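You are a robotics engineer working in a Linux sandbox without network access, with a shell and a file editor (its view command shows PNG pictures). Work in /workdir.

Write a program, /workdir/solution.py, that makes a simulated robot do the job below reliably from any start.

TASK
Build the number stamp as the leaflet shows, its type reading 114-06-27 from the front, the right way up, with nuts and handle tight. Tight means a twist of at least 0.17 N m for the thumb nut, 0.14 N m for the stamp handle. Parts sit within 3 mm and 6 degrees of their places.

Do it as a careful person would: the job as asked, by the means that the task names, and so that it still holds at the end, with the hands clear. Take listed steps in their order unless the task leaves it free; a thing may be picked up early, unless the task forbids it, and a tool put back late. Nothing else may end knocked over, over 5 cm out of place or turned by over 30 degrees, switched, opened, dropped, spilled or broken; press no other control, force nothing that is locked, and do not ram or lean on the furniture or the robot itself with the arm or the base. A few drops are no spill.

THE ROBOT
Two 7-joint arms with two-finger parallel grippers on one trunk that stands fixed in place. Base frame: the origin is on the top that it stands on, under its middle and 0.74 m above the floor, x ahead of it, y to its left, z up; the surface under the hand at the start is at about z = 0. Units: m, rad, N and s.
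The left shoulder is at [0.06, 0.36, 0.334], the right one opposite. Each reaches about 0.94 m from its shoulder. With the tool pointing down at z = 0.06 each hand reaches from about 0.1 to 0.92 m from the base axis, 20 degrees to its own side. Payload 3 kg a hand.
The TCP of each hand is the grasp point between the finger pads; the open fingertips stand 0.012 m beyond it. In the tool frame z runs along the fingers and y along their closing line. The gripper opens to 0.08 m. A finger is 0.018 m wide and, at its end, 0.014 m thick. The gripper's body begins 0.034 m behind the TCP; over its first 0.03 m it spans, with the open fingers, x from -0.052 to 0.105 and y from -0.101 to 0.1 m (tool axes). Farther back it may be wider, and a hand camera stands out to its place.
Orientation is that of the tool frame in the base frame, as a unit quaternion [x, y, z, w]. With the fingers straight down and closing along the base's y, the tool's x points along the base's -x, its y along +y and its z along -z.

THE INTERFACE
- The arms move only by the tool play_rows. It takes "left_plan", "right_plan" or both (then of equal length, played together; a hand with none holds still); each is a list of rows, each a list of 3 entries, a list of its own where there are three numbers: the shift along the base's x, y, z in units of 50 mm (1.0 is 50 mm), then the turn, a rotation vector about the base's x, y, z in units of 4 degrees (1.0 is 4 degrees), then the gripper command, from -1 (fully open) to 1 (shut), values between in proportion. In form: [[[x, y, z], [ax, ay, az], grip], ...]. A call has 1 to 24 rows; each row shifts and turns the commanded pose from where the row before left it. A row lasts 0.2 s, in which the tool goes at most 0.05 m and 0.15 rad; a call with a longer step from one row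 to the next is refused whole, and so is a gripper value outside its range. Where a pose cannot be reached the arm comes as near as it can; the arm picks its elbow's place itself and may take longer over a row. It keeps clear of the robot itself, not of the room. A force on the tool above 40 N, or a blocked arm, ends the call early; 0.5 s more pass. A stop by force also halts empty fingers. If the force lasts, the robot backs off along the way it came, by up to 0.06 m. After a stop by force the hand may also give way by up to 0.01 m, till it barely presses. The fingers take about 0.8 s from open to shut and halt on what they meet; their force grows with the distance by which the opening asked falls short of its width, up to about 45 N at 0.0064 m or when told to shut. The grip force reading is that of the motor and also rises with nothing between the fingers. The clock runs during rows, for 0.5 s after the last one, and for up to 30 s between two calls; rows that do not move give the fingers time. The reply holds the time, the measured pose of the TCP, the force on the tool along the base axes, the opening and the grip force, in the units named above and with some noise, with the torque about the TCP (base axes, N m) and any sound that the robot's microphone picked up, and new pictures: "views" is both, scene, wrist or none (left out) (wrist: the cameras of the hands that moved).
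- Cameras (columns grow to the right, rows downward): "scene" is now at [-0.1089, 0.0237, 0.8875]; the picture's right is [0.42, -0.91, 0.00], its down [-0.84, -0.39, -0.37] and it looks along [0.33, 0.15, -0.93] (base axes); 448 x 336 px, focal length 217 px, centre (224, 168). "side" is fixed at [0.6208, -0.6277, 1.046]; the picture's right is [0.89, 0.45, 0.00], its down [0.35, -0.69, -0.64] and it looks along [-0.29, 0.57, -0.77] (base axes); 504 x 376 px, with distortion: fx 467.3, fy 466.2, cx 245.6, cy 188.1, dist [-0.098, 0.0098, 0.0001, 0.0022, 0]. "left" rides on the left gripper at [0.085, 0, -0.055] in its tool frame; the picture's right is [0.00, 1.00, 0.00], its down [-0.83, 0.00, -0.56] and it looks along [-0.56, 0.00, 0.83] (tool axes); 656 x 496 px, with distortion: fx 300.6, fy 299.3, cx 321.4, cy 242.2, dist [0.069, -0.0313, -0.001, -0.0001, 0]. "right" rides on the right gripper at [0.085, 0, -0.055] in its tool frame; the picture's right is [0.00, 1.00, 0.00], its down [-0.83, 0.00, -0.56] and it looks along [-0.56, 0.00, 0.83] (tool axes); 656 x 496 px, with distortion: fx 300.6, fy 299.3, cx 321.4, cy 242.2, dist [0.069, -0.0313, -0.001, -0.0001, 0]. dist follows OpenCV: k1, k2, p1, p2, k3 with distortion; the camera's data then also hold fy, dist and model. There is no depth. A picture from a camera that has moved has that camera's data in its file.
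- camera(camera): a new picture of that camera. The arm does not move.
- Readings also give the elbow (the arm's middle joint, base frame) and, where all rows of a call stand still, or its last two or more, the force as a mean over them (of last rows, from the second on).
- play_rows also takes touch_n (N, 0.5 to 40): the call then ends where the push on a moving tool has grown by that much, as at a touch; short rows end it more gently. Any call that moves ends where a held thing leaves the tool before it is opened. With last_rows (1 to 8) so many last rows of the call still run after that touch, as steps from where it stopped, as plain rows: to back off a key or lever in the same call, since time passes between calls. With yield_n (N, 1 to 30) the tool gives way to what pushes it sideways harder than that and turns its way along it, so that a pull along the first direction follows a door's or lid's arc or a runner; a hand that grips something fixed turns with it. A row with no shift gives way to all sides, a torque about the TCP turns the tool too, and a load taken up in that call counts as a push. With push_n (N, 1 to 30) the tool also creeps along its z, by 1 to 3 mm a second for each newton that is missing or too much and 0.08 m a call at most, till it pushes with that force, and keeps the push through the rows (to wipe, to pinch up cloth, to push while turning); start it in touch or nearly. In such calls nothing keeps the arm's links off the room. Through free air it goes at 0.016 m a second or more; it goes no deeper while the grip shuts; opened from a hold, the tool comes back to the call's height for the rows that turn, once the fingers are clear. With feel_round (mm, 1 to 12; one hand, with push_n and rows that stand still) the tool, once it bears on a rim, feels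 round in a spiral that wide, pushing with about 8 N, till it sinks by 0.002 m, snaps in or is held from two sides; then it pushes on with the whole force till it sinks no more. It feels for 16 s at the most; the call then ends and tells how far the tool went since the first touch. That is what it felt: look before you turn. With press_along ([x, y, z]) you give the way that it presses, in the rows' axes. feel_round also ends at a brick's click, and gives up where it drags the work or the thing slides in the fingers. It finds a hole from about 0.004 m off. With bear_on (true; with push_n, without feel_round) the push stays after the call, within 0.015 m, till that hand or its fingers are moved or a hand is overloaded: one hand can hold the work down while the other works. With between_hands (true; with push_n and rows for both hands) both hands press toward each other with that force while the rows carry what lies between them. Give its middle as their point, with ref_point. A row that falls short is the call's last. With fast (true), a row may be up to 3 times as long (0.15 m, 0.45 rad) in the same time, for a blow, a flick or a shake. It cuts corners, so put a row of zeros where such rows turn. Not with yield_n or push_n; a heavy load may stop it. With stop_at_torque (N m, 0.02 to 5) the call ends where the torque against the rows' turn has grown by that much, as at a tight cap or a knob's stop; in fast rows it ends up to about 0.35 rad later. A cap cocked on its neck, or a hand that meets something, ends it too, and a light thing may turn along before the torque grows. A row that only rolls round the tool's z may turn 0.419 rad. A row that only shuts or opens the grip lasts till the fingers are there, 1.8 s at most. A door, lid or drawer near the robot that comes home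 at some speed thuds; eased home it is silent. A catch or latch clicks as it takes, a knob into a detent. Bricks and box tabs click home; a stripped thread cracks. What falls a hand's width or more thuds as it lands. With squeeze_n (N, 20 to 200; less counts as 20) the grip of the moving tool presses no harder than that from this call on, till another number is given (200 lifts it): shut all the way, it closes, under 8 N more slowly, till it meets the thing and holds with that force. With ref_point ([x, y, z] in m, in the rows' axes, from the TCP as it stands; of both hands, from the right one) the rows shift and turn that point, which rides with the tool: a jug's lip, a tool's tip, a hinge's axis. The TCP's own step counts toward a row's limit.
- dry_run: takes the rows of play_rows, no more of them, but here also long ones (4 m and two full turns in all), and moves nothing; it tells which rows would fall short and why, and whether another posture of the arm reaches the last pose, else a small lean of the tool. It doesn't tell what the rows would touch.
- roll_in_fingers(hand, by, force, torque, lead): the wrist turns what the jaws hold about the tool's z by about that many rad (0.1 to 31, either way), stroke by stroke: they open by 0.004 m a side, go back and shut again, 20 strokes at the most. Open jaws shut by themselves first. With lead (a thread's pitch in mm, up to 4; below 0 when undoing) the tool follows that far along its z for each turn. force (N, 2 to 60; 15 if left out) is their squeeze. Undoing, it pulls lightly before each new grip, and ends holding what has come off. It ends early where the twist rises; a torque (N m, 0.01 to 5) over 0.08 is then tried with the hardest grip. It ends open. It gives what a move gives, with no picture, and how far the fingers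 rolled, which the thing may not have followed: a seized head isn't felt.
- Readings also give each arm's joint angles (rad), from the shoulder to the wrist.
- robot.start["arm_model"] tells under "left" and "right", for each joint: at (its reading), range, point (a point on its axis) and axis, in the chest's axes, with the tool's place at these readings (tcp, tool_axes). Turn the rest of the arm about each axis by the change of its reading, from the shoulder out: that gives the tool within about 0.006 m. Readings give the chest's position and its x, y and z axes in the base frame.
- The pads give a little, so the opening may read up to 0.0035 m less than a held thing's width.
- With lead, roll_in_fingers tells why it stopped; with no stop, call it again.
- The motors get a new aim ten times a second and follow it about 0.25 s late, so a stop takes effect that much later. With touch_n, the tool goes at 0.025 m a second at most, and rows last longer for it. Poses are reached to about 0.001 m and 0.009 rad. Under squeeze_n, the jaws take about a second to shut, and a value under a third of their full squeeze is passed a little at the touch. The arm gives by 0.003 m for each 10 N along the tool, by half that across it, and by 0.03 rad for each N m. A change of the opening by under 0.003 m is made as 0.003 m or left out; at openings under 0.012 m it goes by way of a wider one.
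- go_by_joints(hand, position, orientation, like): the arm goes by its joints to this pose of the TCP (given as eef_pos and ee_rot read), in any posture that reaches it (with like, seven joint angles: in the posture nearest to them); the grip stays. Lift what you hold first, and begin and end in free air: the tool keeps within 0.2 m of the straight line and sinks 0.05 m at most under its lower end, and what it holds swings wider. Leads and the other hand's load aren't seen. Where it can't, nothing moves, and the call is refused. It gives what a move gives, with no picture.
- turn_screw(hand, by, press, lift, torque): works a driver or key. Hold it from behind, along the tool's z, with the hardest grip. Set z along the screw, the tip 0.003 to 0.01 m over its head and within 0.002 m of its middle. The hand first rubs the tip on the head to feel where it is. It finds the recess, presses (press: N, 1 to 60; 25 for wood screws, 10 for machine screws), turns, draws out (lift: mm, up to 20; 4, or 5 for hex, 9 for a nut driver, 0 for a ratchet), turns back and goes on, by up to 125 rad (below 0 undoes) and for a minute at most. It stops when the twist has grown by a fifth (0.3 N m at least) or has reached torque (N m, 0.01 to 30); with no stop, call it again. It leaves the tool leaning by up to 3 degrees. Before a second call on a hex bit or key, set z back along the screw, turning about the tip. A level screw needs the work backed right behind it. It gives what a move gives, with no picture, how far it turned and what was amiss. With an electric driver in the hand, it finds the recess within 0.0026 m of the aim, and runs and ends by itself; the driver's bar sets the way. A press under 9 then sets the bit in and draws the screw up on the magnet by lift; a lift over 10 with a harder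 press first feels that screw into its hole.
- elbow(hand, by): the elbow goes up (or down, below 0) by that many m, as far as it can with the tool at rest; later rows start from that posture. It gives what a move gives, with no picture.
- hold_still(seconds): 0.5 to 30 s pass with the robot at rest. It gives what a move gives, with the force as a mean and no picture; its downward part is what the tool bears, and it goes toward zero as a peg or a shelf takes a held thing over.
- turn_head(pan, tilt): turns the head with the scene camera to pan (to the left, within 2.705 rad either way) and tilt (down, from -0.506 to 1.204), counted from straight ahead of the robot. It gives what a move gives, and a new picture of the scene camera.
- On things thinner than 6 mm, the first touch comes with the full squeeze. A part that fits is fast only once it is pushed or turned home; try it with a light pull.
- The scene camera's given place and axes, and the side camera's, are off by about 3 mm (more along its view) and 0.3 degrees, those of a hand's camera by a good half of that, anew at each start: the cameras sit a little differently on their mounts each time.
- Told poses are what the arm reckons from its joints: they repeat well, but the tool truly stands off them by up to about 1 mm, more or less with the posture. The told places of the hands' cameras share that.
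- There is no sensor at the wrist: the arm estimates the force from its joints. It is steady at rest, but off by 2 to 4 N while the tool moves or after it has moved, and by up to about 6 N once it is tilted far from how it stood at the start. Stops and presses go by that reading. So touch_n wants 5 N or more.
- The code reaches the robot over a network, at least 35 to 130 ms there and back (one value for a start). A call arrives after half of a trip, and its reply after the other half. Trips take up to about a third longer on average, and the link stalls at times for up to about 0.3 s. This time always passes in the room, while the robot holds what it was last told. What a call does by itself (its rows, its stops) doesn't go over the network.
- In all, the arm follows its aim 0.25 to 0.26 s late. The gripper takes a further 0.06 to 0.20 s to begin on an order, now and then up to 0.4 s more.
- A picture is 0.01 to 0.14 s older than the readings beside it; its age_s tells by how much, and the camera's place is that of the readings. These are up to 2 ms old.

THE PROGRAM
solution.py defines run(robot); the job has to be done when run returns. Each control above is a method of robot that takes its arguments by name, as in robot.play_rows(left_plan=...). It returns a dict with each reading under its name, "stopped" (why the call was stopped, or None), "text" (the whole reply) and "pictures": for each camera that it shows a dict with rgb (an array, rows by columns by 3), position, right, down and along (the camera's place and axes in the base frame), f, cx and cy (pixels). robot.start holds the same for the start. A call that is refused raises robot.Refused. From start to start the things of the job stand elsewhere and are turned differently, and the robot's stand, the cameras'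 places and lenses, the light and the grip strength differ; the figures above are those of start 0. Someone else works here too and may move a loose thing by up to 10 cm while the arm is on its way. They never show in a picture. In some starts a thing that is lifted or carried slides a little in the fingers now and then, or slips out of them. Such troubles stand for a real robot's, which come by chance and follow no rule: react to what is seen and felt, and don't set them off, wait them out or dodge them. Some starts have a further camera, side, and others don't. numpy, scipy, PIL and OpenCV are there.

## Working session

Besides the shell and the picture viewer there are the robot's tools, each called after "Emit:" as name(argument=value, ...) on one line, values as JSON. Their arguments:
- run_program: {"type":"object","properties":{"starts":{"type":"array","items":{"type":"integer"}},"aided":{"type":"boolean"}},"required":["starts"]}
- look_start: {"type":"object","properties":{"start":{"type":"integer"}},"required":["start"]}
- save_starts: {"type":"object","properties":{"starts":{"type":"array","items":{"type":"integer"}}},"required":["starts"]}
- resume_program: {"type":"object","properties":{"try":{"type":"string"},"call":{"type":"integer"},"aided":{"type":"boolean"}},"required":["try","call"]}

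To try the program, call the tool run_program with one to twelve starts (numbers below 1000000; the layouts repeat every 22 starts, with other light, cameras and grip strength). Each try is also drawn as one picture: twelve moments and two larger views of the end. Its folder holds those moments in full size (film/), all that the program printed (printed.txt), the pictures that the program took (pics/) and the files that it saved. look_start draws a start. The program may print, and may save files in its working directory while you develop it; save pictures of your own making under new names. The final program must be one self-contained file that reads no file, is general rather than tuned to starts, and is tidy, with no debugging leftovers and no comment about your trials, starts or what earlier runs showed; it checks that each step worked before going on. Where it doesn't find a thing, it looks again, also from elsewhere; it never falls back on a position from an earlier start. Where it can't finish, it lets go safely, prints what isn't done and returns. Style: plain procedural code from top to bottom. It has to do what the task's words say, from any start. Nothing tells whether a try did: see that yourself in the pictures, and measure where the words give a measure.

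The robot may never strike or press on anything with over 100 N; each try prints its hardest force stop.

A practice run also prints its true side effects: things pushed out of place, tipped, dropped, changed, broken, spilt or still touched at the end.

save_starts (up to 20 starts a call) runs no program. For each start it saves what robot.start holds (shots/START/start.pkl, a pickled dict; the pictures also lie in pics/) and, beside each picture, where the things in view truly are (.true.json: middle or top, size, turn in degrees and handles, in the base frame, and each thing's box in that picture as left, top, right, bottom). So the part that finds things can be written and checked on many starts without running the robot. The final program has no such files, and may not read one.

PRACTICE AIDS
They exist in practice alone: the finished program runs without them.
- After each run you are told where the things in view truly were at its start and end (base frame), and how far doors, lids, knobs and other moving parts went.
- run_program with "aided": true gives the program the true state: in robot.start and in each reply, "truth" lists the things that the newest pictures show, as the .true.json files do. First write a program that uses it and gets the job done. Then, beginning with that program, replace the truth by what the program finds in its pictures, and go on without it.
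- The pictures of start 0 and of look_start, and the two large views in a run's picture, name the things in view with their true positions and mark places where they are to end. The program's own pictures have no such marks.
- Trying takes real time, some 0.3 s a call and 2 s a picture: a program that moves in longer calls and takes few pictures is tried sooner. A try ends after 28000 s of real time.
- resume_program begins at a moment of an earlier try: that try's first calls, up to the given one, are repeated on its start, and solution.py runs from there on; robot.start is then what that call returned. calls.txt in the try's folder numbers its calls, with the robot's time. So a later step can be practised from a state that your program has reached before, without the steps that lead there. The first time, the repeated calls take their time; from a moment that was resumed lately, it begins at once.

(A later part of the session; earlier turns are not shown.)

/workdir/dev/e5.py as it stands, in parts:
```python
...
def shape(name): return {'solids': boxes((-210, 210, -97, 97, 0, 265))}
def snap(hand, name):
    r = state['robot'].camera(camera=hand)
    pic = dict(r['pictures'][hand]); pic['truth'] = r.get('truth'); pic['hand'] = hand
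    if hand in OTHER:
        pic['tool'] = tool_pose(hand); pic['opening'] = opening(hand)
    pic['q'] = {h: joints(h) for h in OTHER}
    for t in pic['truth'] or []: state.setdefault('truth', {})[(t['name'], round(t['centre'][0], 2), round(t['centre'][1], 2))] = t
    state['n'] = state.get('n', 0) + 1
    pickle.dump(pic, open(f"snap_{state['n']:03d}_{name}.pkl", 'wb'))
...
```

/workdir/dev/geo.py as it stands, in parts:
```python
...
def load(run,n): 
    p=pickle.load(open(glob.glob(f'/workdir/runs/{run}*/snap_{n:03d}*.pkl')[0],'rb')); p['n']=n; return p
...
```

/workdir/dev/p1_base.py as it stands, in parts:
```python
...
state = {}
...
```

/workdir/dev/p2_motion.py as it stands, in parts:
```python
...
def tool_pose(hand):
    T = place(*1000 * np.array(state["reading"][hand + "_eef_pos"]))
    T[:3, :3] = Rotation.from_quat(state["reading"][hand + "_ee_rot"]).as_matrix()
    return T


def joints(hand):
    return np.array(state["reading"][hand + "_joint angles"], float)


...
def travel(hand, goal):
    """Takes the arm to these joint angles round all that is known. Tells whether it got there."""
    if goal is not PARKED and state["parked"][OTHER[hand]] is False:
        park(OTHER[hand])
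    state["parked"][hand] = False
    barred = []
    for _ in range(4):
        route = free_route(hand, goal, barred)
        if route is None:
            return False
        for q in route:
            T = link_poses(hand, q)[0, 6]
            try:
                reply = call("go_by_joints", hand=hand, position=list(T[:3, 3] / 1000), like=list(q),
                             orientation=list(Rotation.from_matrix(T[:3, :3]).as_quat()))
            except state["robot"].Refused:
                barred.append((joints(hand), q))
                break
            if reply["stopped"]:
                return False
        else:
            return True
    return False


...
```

Emit:
run_program(starts=[1,2,4,5,6,7,8,9,10,11], aided=true)

```text
start 1: the program ran to its end; ended at 97 s after 65 calls; force stops 0; side effects: none; picture: runs/009_start1/film.png
truly, at the start (base frame, m): stamp frame middle [0.099, -0.117, 0.023], turned -94.0 degrees; number type middle [0.259, 0.531, 0.023], turned -57.0 degrees; number type middle [0.331, 0.523, 0.023], turned -57.0 degrees; number type middle [0.262, 0.423, 0.023], turned -57.0 degrees; dash type middle [0.28, 0.6, 0.023], turned -57.0 degrees; number type middle [0.186, 0.539, 0.023], turned -57.0 degrees; number type middle [0.309, 0.454, 0.023], turned -57.0 degrees; dash type middle [0.237, 0.462, 0.023], turned -57.0 degrees; number type middle [0.305, 0.562, 0.023], turned -57.0 degrees; number type middle [0.233, 0.569, 0.023], turned -57.0 degrees; stamp cover middle [0.272, 0.03, 0.008], turned 26.0 degrees; thumb nut middle [0.366, 0.006, 0.008], turned -91.0 degrees; thumb nut middle [0.427, -0.099, 0.008], turned -114.0 degrees; stamp handle middle [0.261, -0.213, 0.018], turned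 -7.0 degrees; stamp leaflet middle [0.511, 0.151, 0.133], turned -92.0 degrees; spare type middle [0.356, 0.485, 0.023], turned -57.0 degrees
truly, at the end (base frame, m): stamp frame middle [0.099, -0.117, 0.023], turned -94.0 degrees; number type middle [0.259, 0.531, 0.023], turned -57.0 degrees; number type middle [0.331, 0.523, 0.023], turned -57.0 degrees; number type middle [0.262, 0.423, 0.023], turned -57.0 degrees; dash type middle [0.28, 0.6, 0.023], turned -57.0 degrees; number type middle [0.186, 0.539, 0.023], turned -57.0 degrees; number type middle [0.309, 0.454, 0.023], turned -57.0 degrees; dash type middle [0.237, 0.462, 0.023], turned -57.0 degrees; number type middle [0.305, 0.562, 0.023], turned -57.0 degrees; number type middle [0.233, 0.569, 0.023], turned -57.0 degrees; stamp cover middle [0.272, 0.03, 0.008], turned 26.0 degrees; stamp handle middle [0.261, -0.213, 0.018], turned -7.0 degrees; cover rest middle [0.29, -0.083, 0.006], turned -91.0 degrees; stamp leaflet middle [0.511, 0.151, 0.133], turned -92.0 degrees
failed left framehover

start 2: the program ran to its end; ended at 85 s after 54 calls; force stops 0; side effects: none; picture: runs/009_start2/film.png
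truly, at the start (base frame, m): stamp frame middle [0.142, -0.084, 0.023], turned -106.0 degrees; number type middle [0.268, 0.413, 0.023], turned -89.0 degrees; number type middle [0.324, 0.368, 0.023], turned -89.0 degrees; number type middle [0.213, 0.32, 0.023], turned -89.0 degrees; dash type middle [0.323, 0.46, 0.023], turned -89.0 degrees; number type middle [0.211, 0.458, 0.023], turned -89.0 degrees; number type middle [0.269, 0.321, 0.023], turned -89.0 degrees; dash type middle [0.213, 0.366, 0.023], turned -89.0 degrees; number type middle [0.324, 0.414, 0.023], turned -89.0 degrees; number type middle [0.267, 0.459, 0.023], turned -89.0 degrees; stamp cover middle [0.294, -0.071, 0.02], turned -102.0 degrees; thumb nut middle [0.399, -0.074, 0.008], turned -82.0 degrees; thumb nut middle [0.489, -0.128, 0.008], turned -87.0 degrees; stamp handle middle [0.248, -0.327, 0.018], turned 42.0 degrees; stamp leaflet middle [0.559, 0.206, 0.133], turned -100.0 degrees; spare type middle [0.268, 0.367, 0.023], turned -89.0 degrees
truly, at the end (base frame, m): stamp frame middle [0.142, -0.084, 0.023], turned -106.0 degrees; number type middle [0.268, 0.413, 0.023], turned -89.0 degrees; number type middle [0.324, 0.368, 0.023], turned -89.0 degrees; number type middle [0.213, 0.32, 0.023], turned -89.0 degrees; dash type middle [0.323, 0.46, 0.023], turned -89.0 degrees; number type middle [0.211, 0.458, 0.023], turned -89.0 degrees; number type middle [0.269, 0.321, 0.023], turned -89.0 degrees; dash type middle [0.213, 0.366, 0.023], turned -89.0 degrees; number type middle [0.324, 0.414, 0.023], turned -89.0 degrees; number type middle [0.267, 0.459, 0.023], turned -89.0 degrees; stamp cover middle [0.294, -0.071, 0.02], turned -102.0 degrees; thumb nut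 middle [0.399, -0.074, 0.008], turned -82.0 degrees; thumb nut middle [0.489, -0.128, 0.008], turned -87.0 degrees; stamp handle middle [0.248, -0.327, 0.018], turned 42.0 degrees; spare type middle [0.268, 0.367, 0.023], turned -89.0 degrees; type rack middle [0.268, 0.39, 0.008], turned -89.0 degrees
failed left coverhover

start 4: the program ran to its end; ended at 77 s after 49 calls; force stops 0; side effects: none; picture: runs/009_start4/film.png
truly, at the start (base frame, m): stamp frame middle [0.082, -0.208, 0.023], turned -35.0 degrees; number type middle [0.254, 0.225, 0.023], turned -64.0 degrees; number type middle [0.325, 0.208, 0.023], turned -64.0 degrees; number type middle [0.244, 0.118, 0.023], turned -64.0 degrees; dash type middle [0.285, 0.291, 0.023], turned -64.0 degrees; number type middle [0.184, 0.242, 0.023], turned -64.0 degrees; number type middle [0.294, 0.142, 0.023], turned -64.0 degrees; dash type middle [0.224, 0.159, 0.023], turned -64.0 degrees; number type middle [0.305, 0.249, 0.023], turned -64.0 degrees; number type middle [0.234, 0.266, 0.023], turned -64.0 degrees; stamp cover middle [0.362, -0.14, 0.008], turned -99.0 degrees; thumb nut middle [0.397, -0.309, 0.008], turned -58.0 degrees; thumb nut middle [0.394, -0.429, 0.008], turned 145.0 degrees; stamp handle middle [0.26, -0.522, 0.018], turned 29.0 degrees; stamp leaflet middle [0.555, 0.017, 0.133], turned -78.0 degrees; spare type middle [0.345, 0.166, 0.023], turned -64.0 degrees
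truly, at the end (base frame, m): stamp frame middle [0.082, -0.208, 0.023], turned -35.0 degrees; number type middle [0.254, 0.225, 0.023], turned -64.0 degrees; number type middle [0.325, 0.208, 0.023], turned -64.0 degrees; number type middle [0.244, 0.118, 0.023], turned -64.0 degrees; dash type middle [0.285, 0.291, 0.023], turned -64.0 degrees; number type middle [0.184, 0.242, 0.023], turned -64.0 degrees; number type middle [0.294, 0.142, 0.023], turned -64.0 degrees; dash type middle [0.224, 0.159, 0.023], turned -64.0 degrees; number type middle [0.305, 0.249, 0.023], turned -64.0 degrees; number type middle [0.234, 0.266, 0.023], turned -64.0 degrees; stamp cover middle [0.362, -0.14, 0.008], turned -99.0 degrees; thumb nut middle [0.397, -0.309, 0.008], turned -58.0 degrees; thumb nut middle [0.394, -0.429, 0.008], turned 145.0 degrees; stamp handle middle [0.26, -0.522, 0.018], turned 29.0 degrees; stamp leaflet middle [0.555, 0.017, 0.133], turned -78.0 degrees; cover rest middle [0.29, -0.39, 0.006], turned -90.0 degrees
failed right framehover
failed right rackhover
failed left typehover

start 5: the program ran to its end; ended at 91 s after 54 calls; force stops 0; side effects: none; picture: runs/009_start5/film.png
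truly, at the start (base frame, m): stamp frame middle [0.185, -0.592, 0.023], turned -96.0 degrees; number type middle [0.204, 0.084, 0.023], turned -97.0 degrees; number type middle [0.254, 0.031, 0.023], turned -97.0 degrees; number type middle [0.138, -0.001, 0.023], turned -97.0 degrees; dash type middle [0.266, 0.123, 0.023], turned -97.0 degrees; number type middle [0.154, 0.136, 0.023], turned -97.0 degrees; number type middle [0.193, -0.008, 0.023], turned -97.0 degrees; dash type middle [0.143, 0.045, 0.023], turned -97.0 degrees; number type middle [0.26, 0.077, 0.023], turned -97.0 degrees; number type middle [0.21, 0.129, 0.023], turned -97.0 degrees; stamp cover middle [0.298, -0.512, 0.02], turned -89.0 degrees; thumb nut middle [0.331, -0.296, 0.008], turned 95.0 degrees; thumb nut middle [0.384, -0.399, 0.008], turned -116.0 degrees; stamp handle middle [0.439, -0.517, 0.018], turned -73.0 degrees; cover rest middle [0.298, -0.512, 0.006], turned -89.0 degrees; stamp leaflet middle [0.519, -0.095, 0.133], turned -71.0 degrees
truly, at the end (base frame, m): stamp frame middle [0.185, -0.592, 0.023], turned -96.0 degrees; number type middle [0.204, 0.084, 0.023], turned -97.0 degrees; number type middle [0.254, 0.031, 0.023], turned -97.0 degrees; number type middle [0.138, -0.001, 0.023], turned -97.0 degrees; dash type middle [0.266, 0.123, 0.023], turned -97.0 degrees; number type middle [0.154, 0.136, 0.023], turned -97.0 degrees; number type middle [0.193, -0.008, 0.023], turned -97.0 degrees; dash type middle [0.143, 0.045, 0.023], turned -97.0 degrees; number type middle [0.26, 0.077, 0.023], turned -97.0 degrees; number type middle [0.21, 0.129, 0.023], turned -97.0 degrees; stamp cover middle [0.298, -0.512, 0.02], turned -89.0 degrees; thumb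 nut middle [0.331, -0.296, 0.008], turned 95.0 degrees; thumb nut middle [0.384, -0.399, 0.008], turned -116.0 degrees; stamp handle middle [0.439, -0.517, 0.018], turned -73.0 degrees
failed left nuthover

start 6: the program ran to its end; ended at 86 s after 56 calls; force stops 0; side effects: none; picture: runs/009_start6/film.png
truly, at the start (base frame, m): stamp frame middle [0.154, -0.107, 0.023], turned -61.0 degrees; number type middle [0.315, 0.518, 0.023], turned -72.0 degrees; number type middle [0.382, 0.491, 0.023], turned -72.0 degrees; number type middle [0.289, 0.413, 0.023], turned -72.0 degrees; dash type middle [0.354, 0.578, 0.023], turned -72.0 degrees; number type middle [0.248, 0.545, 0.023], turned -72.0 degrees; number type middle [0.343, 0.43, 0.023], turned -72.0 degrees; dash type middle [0.276, 0.457, 0.023], turned -72.0 degrees; number type middle [0.368, 0.535, 0.023], turned -72.0 degrees; number type middle [0.301, 0.561, 0.023], turned -72.0 degrees; stamp cover middle [0.397, 0.098, 0.008], turned 122.0 degrees; thumb nut middle [0.377, 0.067, 0.008], turned -98.0 degrees; thumb nut middle [0.362, -0.128, 0.008], turned 99.0 degrees; stamp handle middle [0.43, -0.211, 0.018], turned 140.0 degrees; spare type middle [0.329, 0.474, 0.023], turned -72.0 degrees; spare type middle [0.396, 0.447, 0.023], turned -72.0 degrees
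truly, at the end (base frame, m): stamp frame middle [0.154, -0.107, 0.023], turned -61.0 degrees; number type middle [0.315, 0.518, 0.023], turned -72.0 degrees; number type middle [0.382, 0.491, 0.023], turned -72.0 degrees; number type middle [0.289, 0.413, 0.023], turned -72.0 degrees; dash type middle [0.354, 0.578, 0.023], turned -72.0 degrees; number type middle [0.248, 0.545, 0.023], turned -72.0 degrees; number type middle [0.343, 0.43, 0.023], turned -72.0 degrees; dash type middle [0.276, 0.457, 0.023], turned -72.0 degrees; number type middle [0.368, 0.535, 0.023], turned -72.0 degrees; number type middle [0.301, 0.561, 0.023], turned -72.0 degrees; stamp cover middle [0.397, 0.098, 0.008], turned 122.0 degrees; thumb nut middle [0.377, 0.067, 0.008], turned -98.0 degrees; thumb nut middle [0.362, -0.128, 0.008], turned 99.0 degrees; stamp handle middle [0.43, -0.211, 0.018], turned 140.0 degrees; cover rest middle [0.291, -0.012, 0.006], turned -98.0 degrees; stamp leaflet middle [0.596, 0.179, 0.133], turned -89.0 degrees

start 7: the program ran to its end; ended at 80 s after 47 calls; force stops 0; side effects: none; picture: runs/009_start7/film.png
truly, at the start (base frame, m): stamp frame middle [0.448, -0.515, 0.023], turned 86.0 degrees; number type middle [0.184, 0.172, 0.023], turned -77.0 degrees; number type middle [0.249, 0.14, 0.023], turned -77.0 degrees; number type middle [0.15, 0.07, 0.023], turned -77.0 degrees; dash type middle [0.228, 0.23, 0.023], turned -77.0 degrees; number type middle [0.119, 0.204, 0.023], turned -77.0 degrees; number type middle [0.205, 0.083, 0.023], turned -77.0 degrees; dash type middle [0.14, 0.115, 0.023], turned -77.0 degrees; number type middle [0.239, 0.185, 0.023], turned -77.0 degrees; number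 type middle [0.174, 0.217, 0.023], turned -77.0 degrees; stamp cover middle [0.405, -0.154, 0.008], turned -117.0 degrees; thumb nut middle [0.343, -0.216, 0.008], turned -101.0 degrees; thumb nut middle [0.28, -0.251, 0.008], turned -87.0 degrees; stamp handle middle [0.376, -0.351, 0.018], turned -63.0 degrees; stamp leaflet middle [0.6, -0.124, 0.133], turned -88.0 degrees; cover rest middle [0.29, -0.39, 0.006], turned -90.0 degrees
truly, at the end (base frame, m): stamp frame middle [0.448, -0.515, 0.023], turned 86.0 degrees; number type middle [0.184, 0.172, 0.023], turned -77.0 degrees; number type middle [0.249, 0.14, 0.023], turned -77.0 degrees; number type middle [0.15, 0.07, 0.023], turned -77.0 degrees; dash type middle [0.228, 0.23, 0.023], turned -77.0 degrees; number type middle [0.119, 0.204, 0.023], turned -77.0 degrees; number type middle [0.205, 0.083, 0.023], turned -77.0 degrees; dash type middle [0.14, 0.115, 0.023], turned -77.0 degrees; number type middle [0.239, 0.185, 0.023], turned -77.0 degrees; number type middle [0.174, 0.217, 0.023], turned -77.0 degrees; stamp cover middle [0.405, -0.154, 0.008], turned -117.0 degrees; thumb nut middle [0.343, -0.216, 0.008], turned -101.0 degrees; thumb nut middle [0.28, -0.251, 0.008], turned -87.0 degrees; stamp handle middle [0.376, -0.351, 0.018], turned -63.0 degrees; cover rest middle [0.29, -0.39, 0.006], turned -90.0 degrees; spare type middle [0.26, 0.095, 0.023], turned -77.0 degrees
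failed right coverhover
failed left typetop
failed left nuthover
failed left handlehover

start 8: the program ran to its end; ended at 60 s after 38 calls; force stops 0; side effects: none; picture: runs/009_start8/film.png
truly, at the start (base frame, m): stamp frame middle [0.113, -0.236, 0.023], turned 171.0 degrees; number type middle [0.338, 0.257, 0.023], turned -99.0 degrees; number type middle [0.386, 0.203, 0.023], turned -99.0 degrees; number type middle [0.268, 0.174, 0.023], turned -99.0 degrees; dash type middle [0.4, 0.294, 0.023], turned -99.0 degrees; number type middle [0.289, 0.311, 0.023], turned -99.0 degrees; number type middle [0.324, 0.166, 0.023], turned -99.0 degrees; dash type middle [0.275, 0.22, 0.023], turned -99.0 degrees; number type middle [0.393, 0.249, 0.023], turned -99.0 degrees; number type middle [0.345, 0.303, 0.023], turned -99.0 degrees; stamp cover middle [0.286, -0.305, 0.02], turned -88.0 degrees; thumb nut middle [0.403, -0.215, 0.008], turned -87.0 degrees; thumb nut middle [0.323, -0.135, 0.008], turned -114.0 degrees; stamp handle middle [0.355, -0.342, 0.018], turned 95.0 degrees; stamp leaflet middle [0.566, -0.018, 0.133], turned -98.0 degrees; spare type middle [0.379, 0.158, 0.023], turned -99.0 degrees
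truly, at the end (base frame, m): stamp frame middle [0.113, -0.236, 0.023], turned 171.0 degrees; number type middle [0.338, 0.257, 0.023], turned -99.0 degrees; number type middle [0.386, 0.203, 0.023], turned -99.0 degrees; number type middle [0.268, 0.174, 0.023], turned -99.0 degrees; dash type middle [0.4, 0.294, 0.023], turned -99.0 degrees; number type middle [0.289, 0.311, 0.023], turned -99.0 degrees; number type middle [0.324, 0.166, 0.023], turned -99.0 degrees; dash type middle [0.275, 0.22, 0.023], turned -99.0 degrees; number type middle [0.393, 0.249, 0.023], turned -99.0 degrees; number type middle [0.345, 0.303, 0.023], turned -99.0 degrees; stamp cover middle [0.286, -0.305, 0.02], turned -88.0 degrees; thumb nut middle [0.403, -0.215, 0.008], turned -87.0 degrees; thumb nut middle [0.323, -0.135, 0.008], turned -114.0 degrees; stamp handle middle [0.355, -0.342, 0.018], turned 95.0 degrees; spare type middle [0.331, 0.212, 0.023], turned -99.0 degrees; type rack middle [0.334, 0.234, 0.008], turned -99.0 degrees
no view framehover
failed right covertop
failed right coverhover
failed right nuthover
failed right handlehover
failed left nuthover

start 9: the program ran to its end; ended at 82 s after 56 calls; force stops 0; side effects: none; picture: runs/009_start9/film.png
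truly, at the start (base frame, m): stamp frame middle [0.214, -0.198, 0.023], turned -85.0 degrees; number type middle [0.359, 0.384, 0.023], turned -93.0 degrees; number type middle [0.413, 0.335, 0.023], turned -93.0 degrees; number type middle [0.298, 0.296, 0.023], turned -93.0 degrees; dash type middle [0.418, 0.427, 0.023], turned -93.0 degrees; number type middle [0.306, 0.433, 0.023], turned -93.0 degrees; number type middle [0.354, 0.293, 0.023], turned -93.0 degrees; dash type middle [0.301, 0.341, 0.023], turned -93.0 degrees; number type middle [0.415, 0.381, 0.023], turned -93.0 degrees; number type middle [0.362, 0.43, 0.023], turned -93.0 degrees; stamp cover middle [0.14, -0.162, 0.008], turned -85.0 degrees; thumb nut middle [0.38, -0.021, 0.008], turned -94.0 degrees; thumb nut middle [0.374, -0.177, 0.008], turned -102.0 degrees; stamp handle middle [0.408, -0.314, 0.018], turned 101.0 degrees; stamp leaflet middle [0.578, 0.077, 0.133], turned -94.0 degrees; spare type middle [0.303, 0.387, 0.023], turned -93.0 degrees
truly, at the end (base frame, m): stamp frame middle [0.214, -0.198, 0.023], turned -85.0 degrees; number type middle [0.359, 0.384, 0.023], turned -93.0 degrees; number type middle [0.413, 0.335, 0.023], turned -93.0 degrees; number type middle [0.298, 0.296, 0.023], turned -93.0 degrees; dash type middle [0.418, 0.427, 0.023], turned -93.0 degrees; number type middle [0.306, 0.433, 0.023], turned -93.0 degrees; number type middle [0.354, 0.293, 0.023], turned -93.0 degrees; dash type middle [0.301, 0.341, 0.023], turned -93.0 degrees; number type middle [0.415, 0.381, 0.023], turned -93.0 degrees; number type middle [0.362, 0.43, 0.023], turned -93.0 degrees; stamp cover middle [0.14, -0.162, 0.008], turned -85.0 degrees; thumb nut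 middle [0.38, -0.021, 0.008], turned -94.0 degrees; thumb nut middle [0.374, -0.177, 0.008], turned -102.0 degrees; stamp handle middle [0.408, -0.314, 0.018], turned 101.0 degrees; cover rest middle [0.29, -0.19, 0.006], turned -90.0 degrees

start 10: the program ran to its end; ended at 82 s after 54 calls; force stops 0; side effects: none; picture: runs/009_start10/film.png
truly, at the start (base frame, m): stamp frame middle [0.328, -0.046, 0.023], turned -72.0 degrees; number type middle [0.313, 0.285, 0.023], turned -80.0 degrees; number type middle [0.376, 0.249, 0.023], turned -80.0 degrees; number type middle [0.274, 0.185, 0.023], turned -80.0 degrees; dash type middle [0.361, 0.34, 0.023], turned -80.0 degrees; number type middle [0.25, 0.321, 0.023], turned -80.0 degrees; number type middle [0.329, 0.195, 0.023], turned -80.0 degrees; dash type middle [0.266, 0.231, 0.023], turned -80.0 degrees; number type middle [0.369, 0.295, 0.023], turned -80.0 degrees; number type middle [0.306, 0.331, 0.023], turned -80.0 degrees; stamp cover middle [0.137, -0.153, 0.008], turned 97.0 degrees; thumb nut middle [0.428, -0.142, 0.008], turned 8.0 degrees; thumb nut middle [0.391, -0.263, 0.008], turned -125.0 degrees; stamp handle middle [0.469, -0.24, 0.018], turned -78.0 degrees; stamp leaflet middle [0.58, 0.035, 0.133], turned -86.0 degrees; cover rest middle [0.29, -0.29, 0.006], turned -90.0 degrees
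truly, at the end (base frame, m): stamp frame middle [0.328, -0.046, 0.023], turned -72.0 degrees; number type middle [0.313, 0.285, 0.023], turned -80.0 degrees; number type middle [0.376, 0.249, 0.023], turned -80.0 degrees; number type middle [0.274, 0.185, 0.023], turned -80.0 degrees; dash type middle [0.361, 0.34, 0.023], turned -80.0 degrees; number type middle [0.25, 0.321, 0.023], turned -80.0 degrees; number type middle [0.329, 0.195, 0.023], turned -80.0 degrees; dash type middle [0.266, 0.231, 0.023], turned -80.0 degrees; number type middle [0.369, 0.295, 0.023], turned -80.0 degrees; number type middle [0.306, 0.331, 0.023], turned -80.0 degrees; stamp cover middle [0.137, -0.153, 0.008], turned 97.0 degrees; thumb nut middle [0.428, -0.142, 0.008], turned 8.0 degrees; thumb nut middle [0.391, -0.263, 0.008], turned -125.0 degrees; stamp handle middle [0.469, -0.24, 0.018], turned -78.0 degrees; cover rest middle [0.29, -0.29, 0.006], turned -90.0 degrees; spare type middle [0.321, 0.24, 0.023], turned -80.0 degrees
failed left typehover
failed left rackhover

start 11: the program ran to its end; ended at 83 s after 48 calls; force stops 0; side effects: none; picture: runs/009_start11/film.png
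truly, at the start (base frame, m): stamp frame middle [0.184, -0.245, 0.023], turned 96.0 degrees; number type middle [0.263, 0.294, 0.023], turned -74.0 degrees; number type middle [0.329, 0.265, 0.023], turned -74.0 degrees; number type middle [0.235, 0.19, 0.023], turned -74.0 degrees; dash type middle [0.304, 0.353, 0.023], turned -74.0 degrees; number type middle [0.196, 0.322, 0.023], turned -74.0 degrees; number type middle [0.288, 0.205, 0.023], turned -74.0 degrees; dash type middle [0.222, 0.234, 0.023], turned -74.0 degrees; number type middle [0.316, 0.309, 0.023], turned -74.0 degrees; number type middle [0.25, 0.338, 0.023], turned -74.0 degrees; stamp cover middle [0.3, -0.294, 0.02], turned -79.0 degrees; thumb nut middle [0.375, -0.114, 0.008], turned 68.0 degrees; thumb nut middle [0.404, -0.235, 0.008], turned -79.0 degrees; stamp handle middle [0.398, -0.313, 0.018], turned 28.0 degrees; stamp leaflet middle [0.573, -0.047, 0.133], turned -90.0 degrees; spare type middle [0.342, 0.221, 0.023], turned -74.0 degrees
truly, at the end (base frame, m): stamp frame middle [0.184, -0.245, 0.023], turned 96.0 degrees; number type middle [0.263, 0.294, 0.023], turned -74.0 degrees; number type middle [0.329, 0.265, 0.023], turned -74.0 degrees; number type middle [0.235, 0.19, 0.023], turned -74.0 degrees; dash type middle [0.304, 0.353, 0.023], turned -74.0 degrees; number type middle [0.196, 0.322, 0.023], turned -74.0 degrees; number type middle [0.288, 0.205, 0.023], turned -74.0 degrees; dash type middle [0.222, 0.234, 0.023], turned -74.0 degrees; number type middle [0.316, 0.309, 0.023], turned -74.0 degrees; number type middle [0.25, 0.338, 0.023], turned -74.0 degrees; stamp cover middle [0.3, -0.294, 0.02], turned -79.0 degrees; thumb nut middle [0.375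, -0.114, 0.008], turned 68.0 degrees; thumb nut middle [0.404, -0.235, 0.008], turned -79.0 degrees; stamp handle middle [0.398, -0.313, 0.018], turned 28.0 degrees; spare type middle [0.275, 0.249, 0.023], turned -74.0 degrees; type rack middle [0.269, 0.272, 0.008], turned -74.0 degrees
failed right framehover
failed right coverhover
failed right nuthover
failed left typehover
```

```bash
cd /workdir/runs; tail -22 009_start11/calls.txt | cut -c1-200; grep -il refus 009*/calls.txt; ls 009_start11 | tr '\n' ' '; ls 009_start11/pics | tail -5; python3 - <<'E'
import pickle,glob
for f in sorted(glob.glob('009_start11/snap*.pkl'))[11:]:
    p=pickle.load(open(f,'rb')); print(f[17:],p['hand'],p['tool'][:3,3].round(),p['tool'][:3,2].round(2),p['q'][p['hand']].round(2))
E
```

```text
27 32.9 s camera
28 35.3 s go_by_joints
29 35.4 s camera
30 45.4 s go_by_joints
31 45.4 s camera
32 51.4 s go_by_joints
33 51.5 s camera
34 54.3 s go_by_joints
35 57.0 s go_by_joints
36 57.1 s camera
37 62.6 s go_by_joints
38 65.7 s go_by_joints
39 67.6 s go_by_joints
40 67.7 s camera
41 70.3 s go_by_joints
42 70.4 s camera
43 71.1 s play_rows
44 72.4 s go_by_joints
45 75.2 s go_by_joints
46 79.7 s go_by_joints
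47 83.1 s go_by_joints
48 83.1 s camera
calls.txt film film.png pics printed.txt snap_001_survey.pkl snap_002_jaws.pkl snap_003_jaws.pkl snap_004_survey.pkl snap_005_survey.pkl snap_006_survey.pkl snap_007_survey.pkl snap_008_jaws.pkl snap_009_jaws.pkl snap_010_survey.pkl snap_011_survey.pkl snap_012_frametop.pkl snap_013_typetop.pkl snap_014_covertop.pkl snap_015_nuthover.pkl snap_016_handlehover.pkl snap_017_rackhover.pkl solution.py 051_right.png
053_right.json
053_right.png
061_left.json
061_left.png
012_frametop.pkl right [ 320. -110.  225.] [-0.21 -0.21 -0.96] [ 0.84 -0.24 -0.07  2.59 -0.02  1.09 -3.14]
013_typetop.pkl right [191. 117. 225.] [ 0.11  0.27 -0.96] [ 1.1  -0.09  0.21  2.59 -0.06  0.35  0.18]
014_covertop.pkl right [ 436. -429.  222.] [-0.21  0.21 -0.95] [-0.21 -0.19 -0.04  2.55  0.17  1.04 -2.71]
015_nuthover.pkl right [ 376. -114.   75.] [ 0. -0. -1.] [ 0.6   0.17  0.06  2.72 -0.04  0.26  0.74]
016_handlehover.pkl right [ 398. -313.   75.] [-0. -0. -1.] [ 0.22  0.06 -0.08  2.89  0.02  0.19  0.13]
017_rackhover.pkl left [269. 272.  75.] [ 0. -0. -1.] [-0.37  0.23  0.98  2.79  2.44 -0.29 -0.01]
```

```bash
cd /workdir/dev; python3 - <<'E'
s=open('p2_motion.py').read()
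s=s.replace("""            except state["robot"].Refused:
""","""            except state["robot"].Refused as why:
                trace("refused", hand, joints(hand).round(2), q.round(2), tool_pose(hand)[:3, 3].round(), T[:3, 3].round(), str(why)[-150:])
""")
open('p2_motion.py','w').write(s)
s=open('e5.py').read()
s=s.replace("def snap(","def trace(*a): open('trace.txt', 'a').write(' '.join(map(str, a)) + '\\n')\ndef snap(",1).replace("print('","trace('")
open('e5.py','w').write(s)
E
cat p1_base.py p2_motion.py e5.py > ../solution.py
```

```text
(no output)
```

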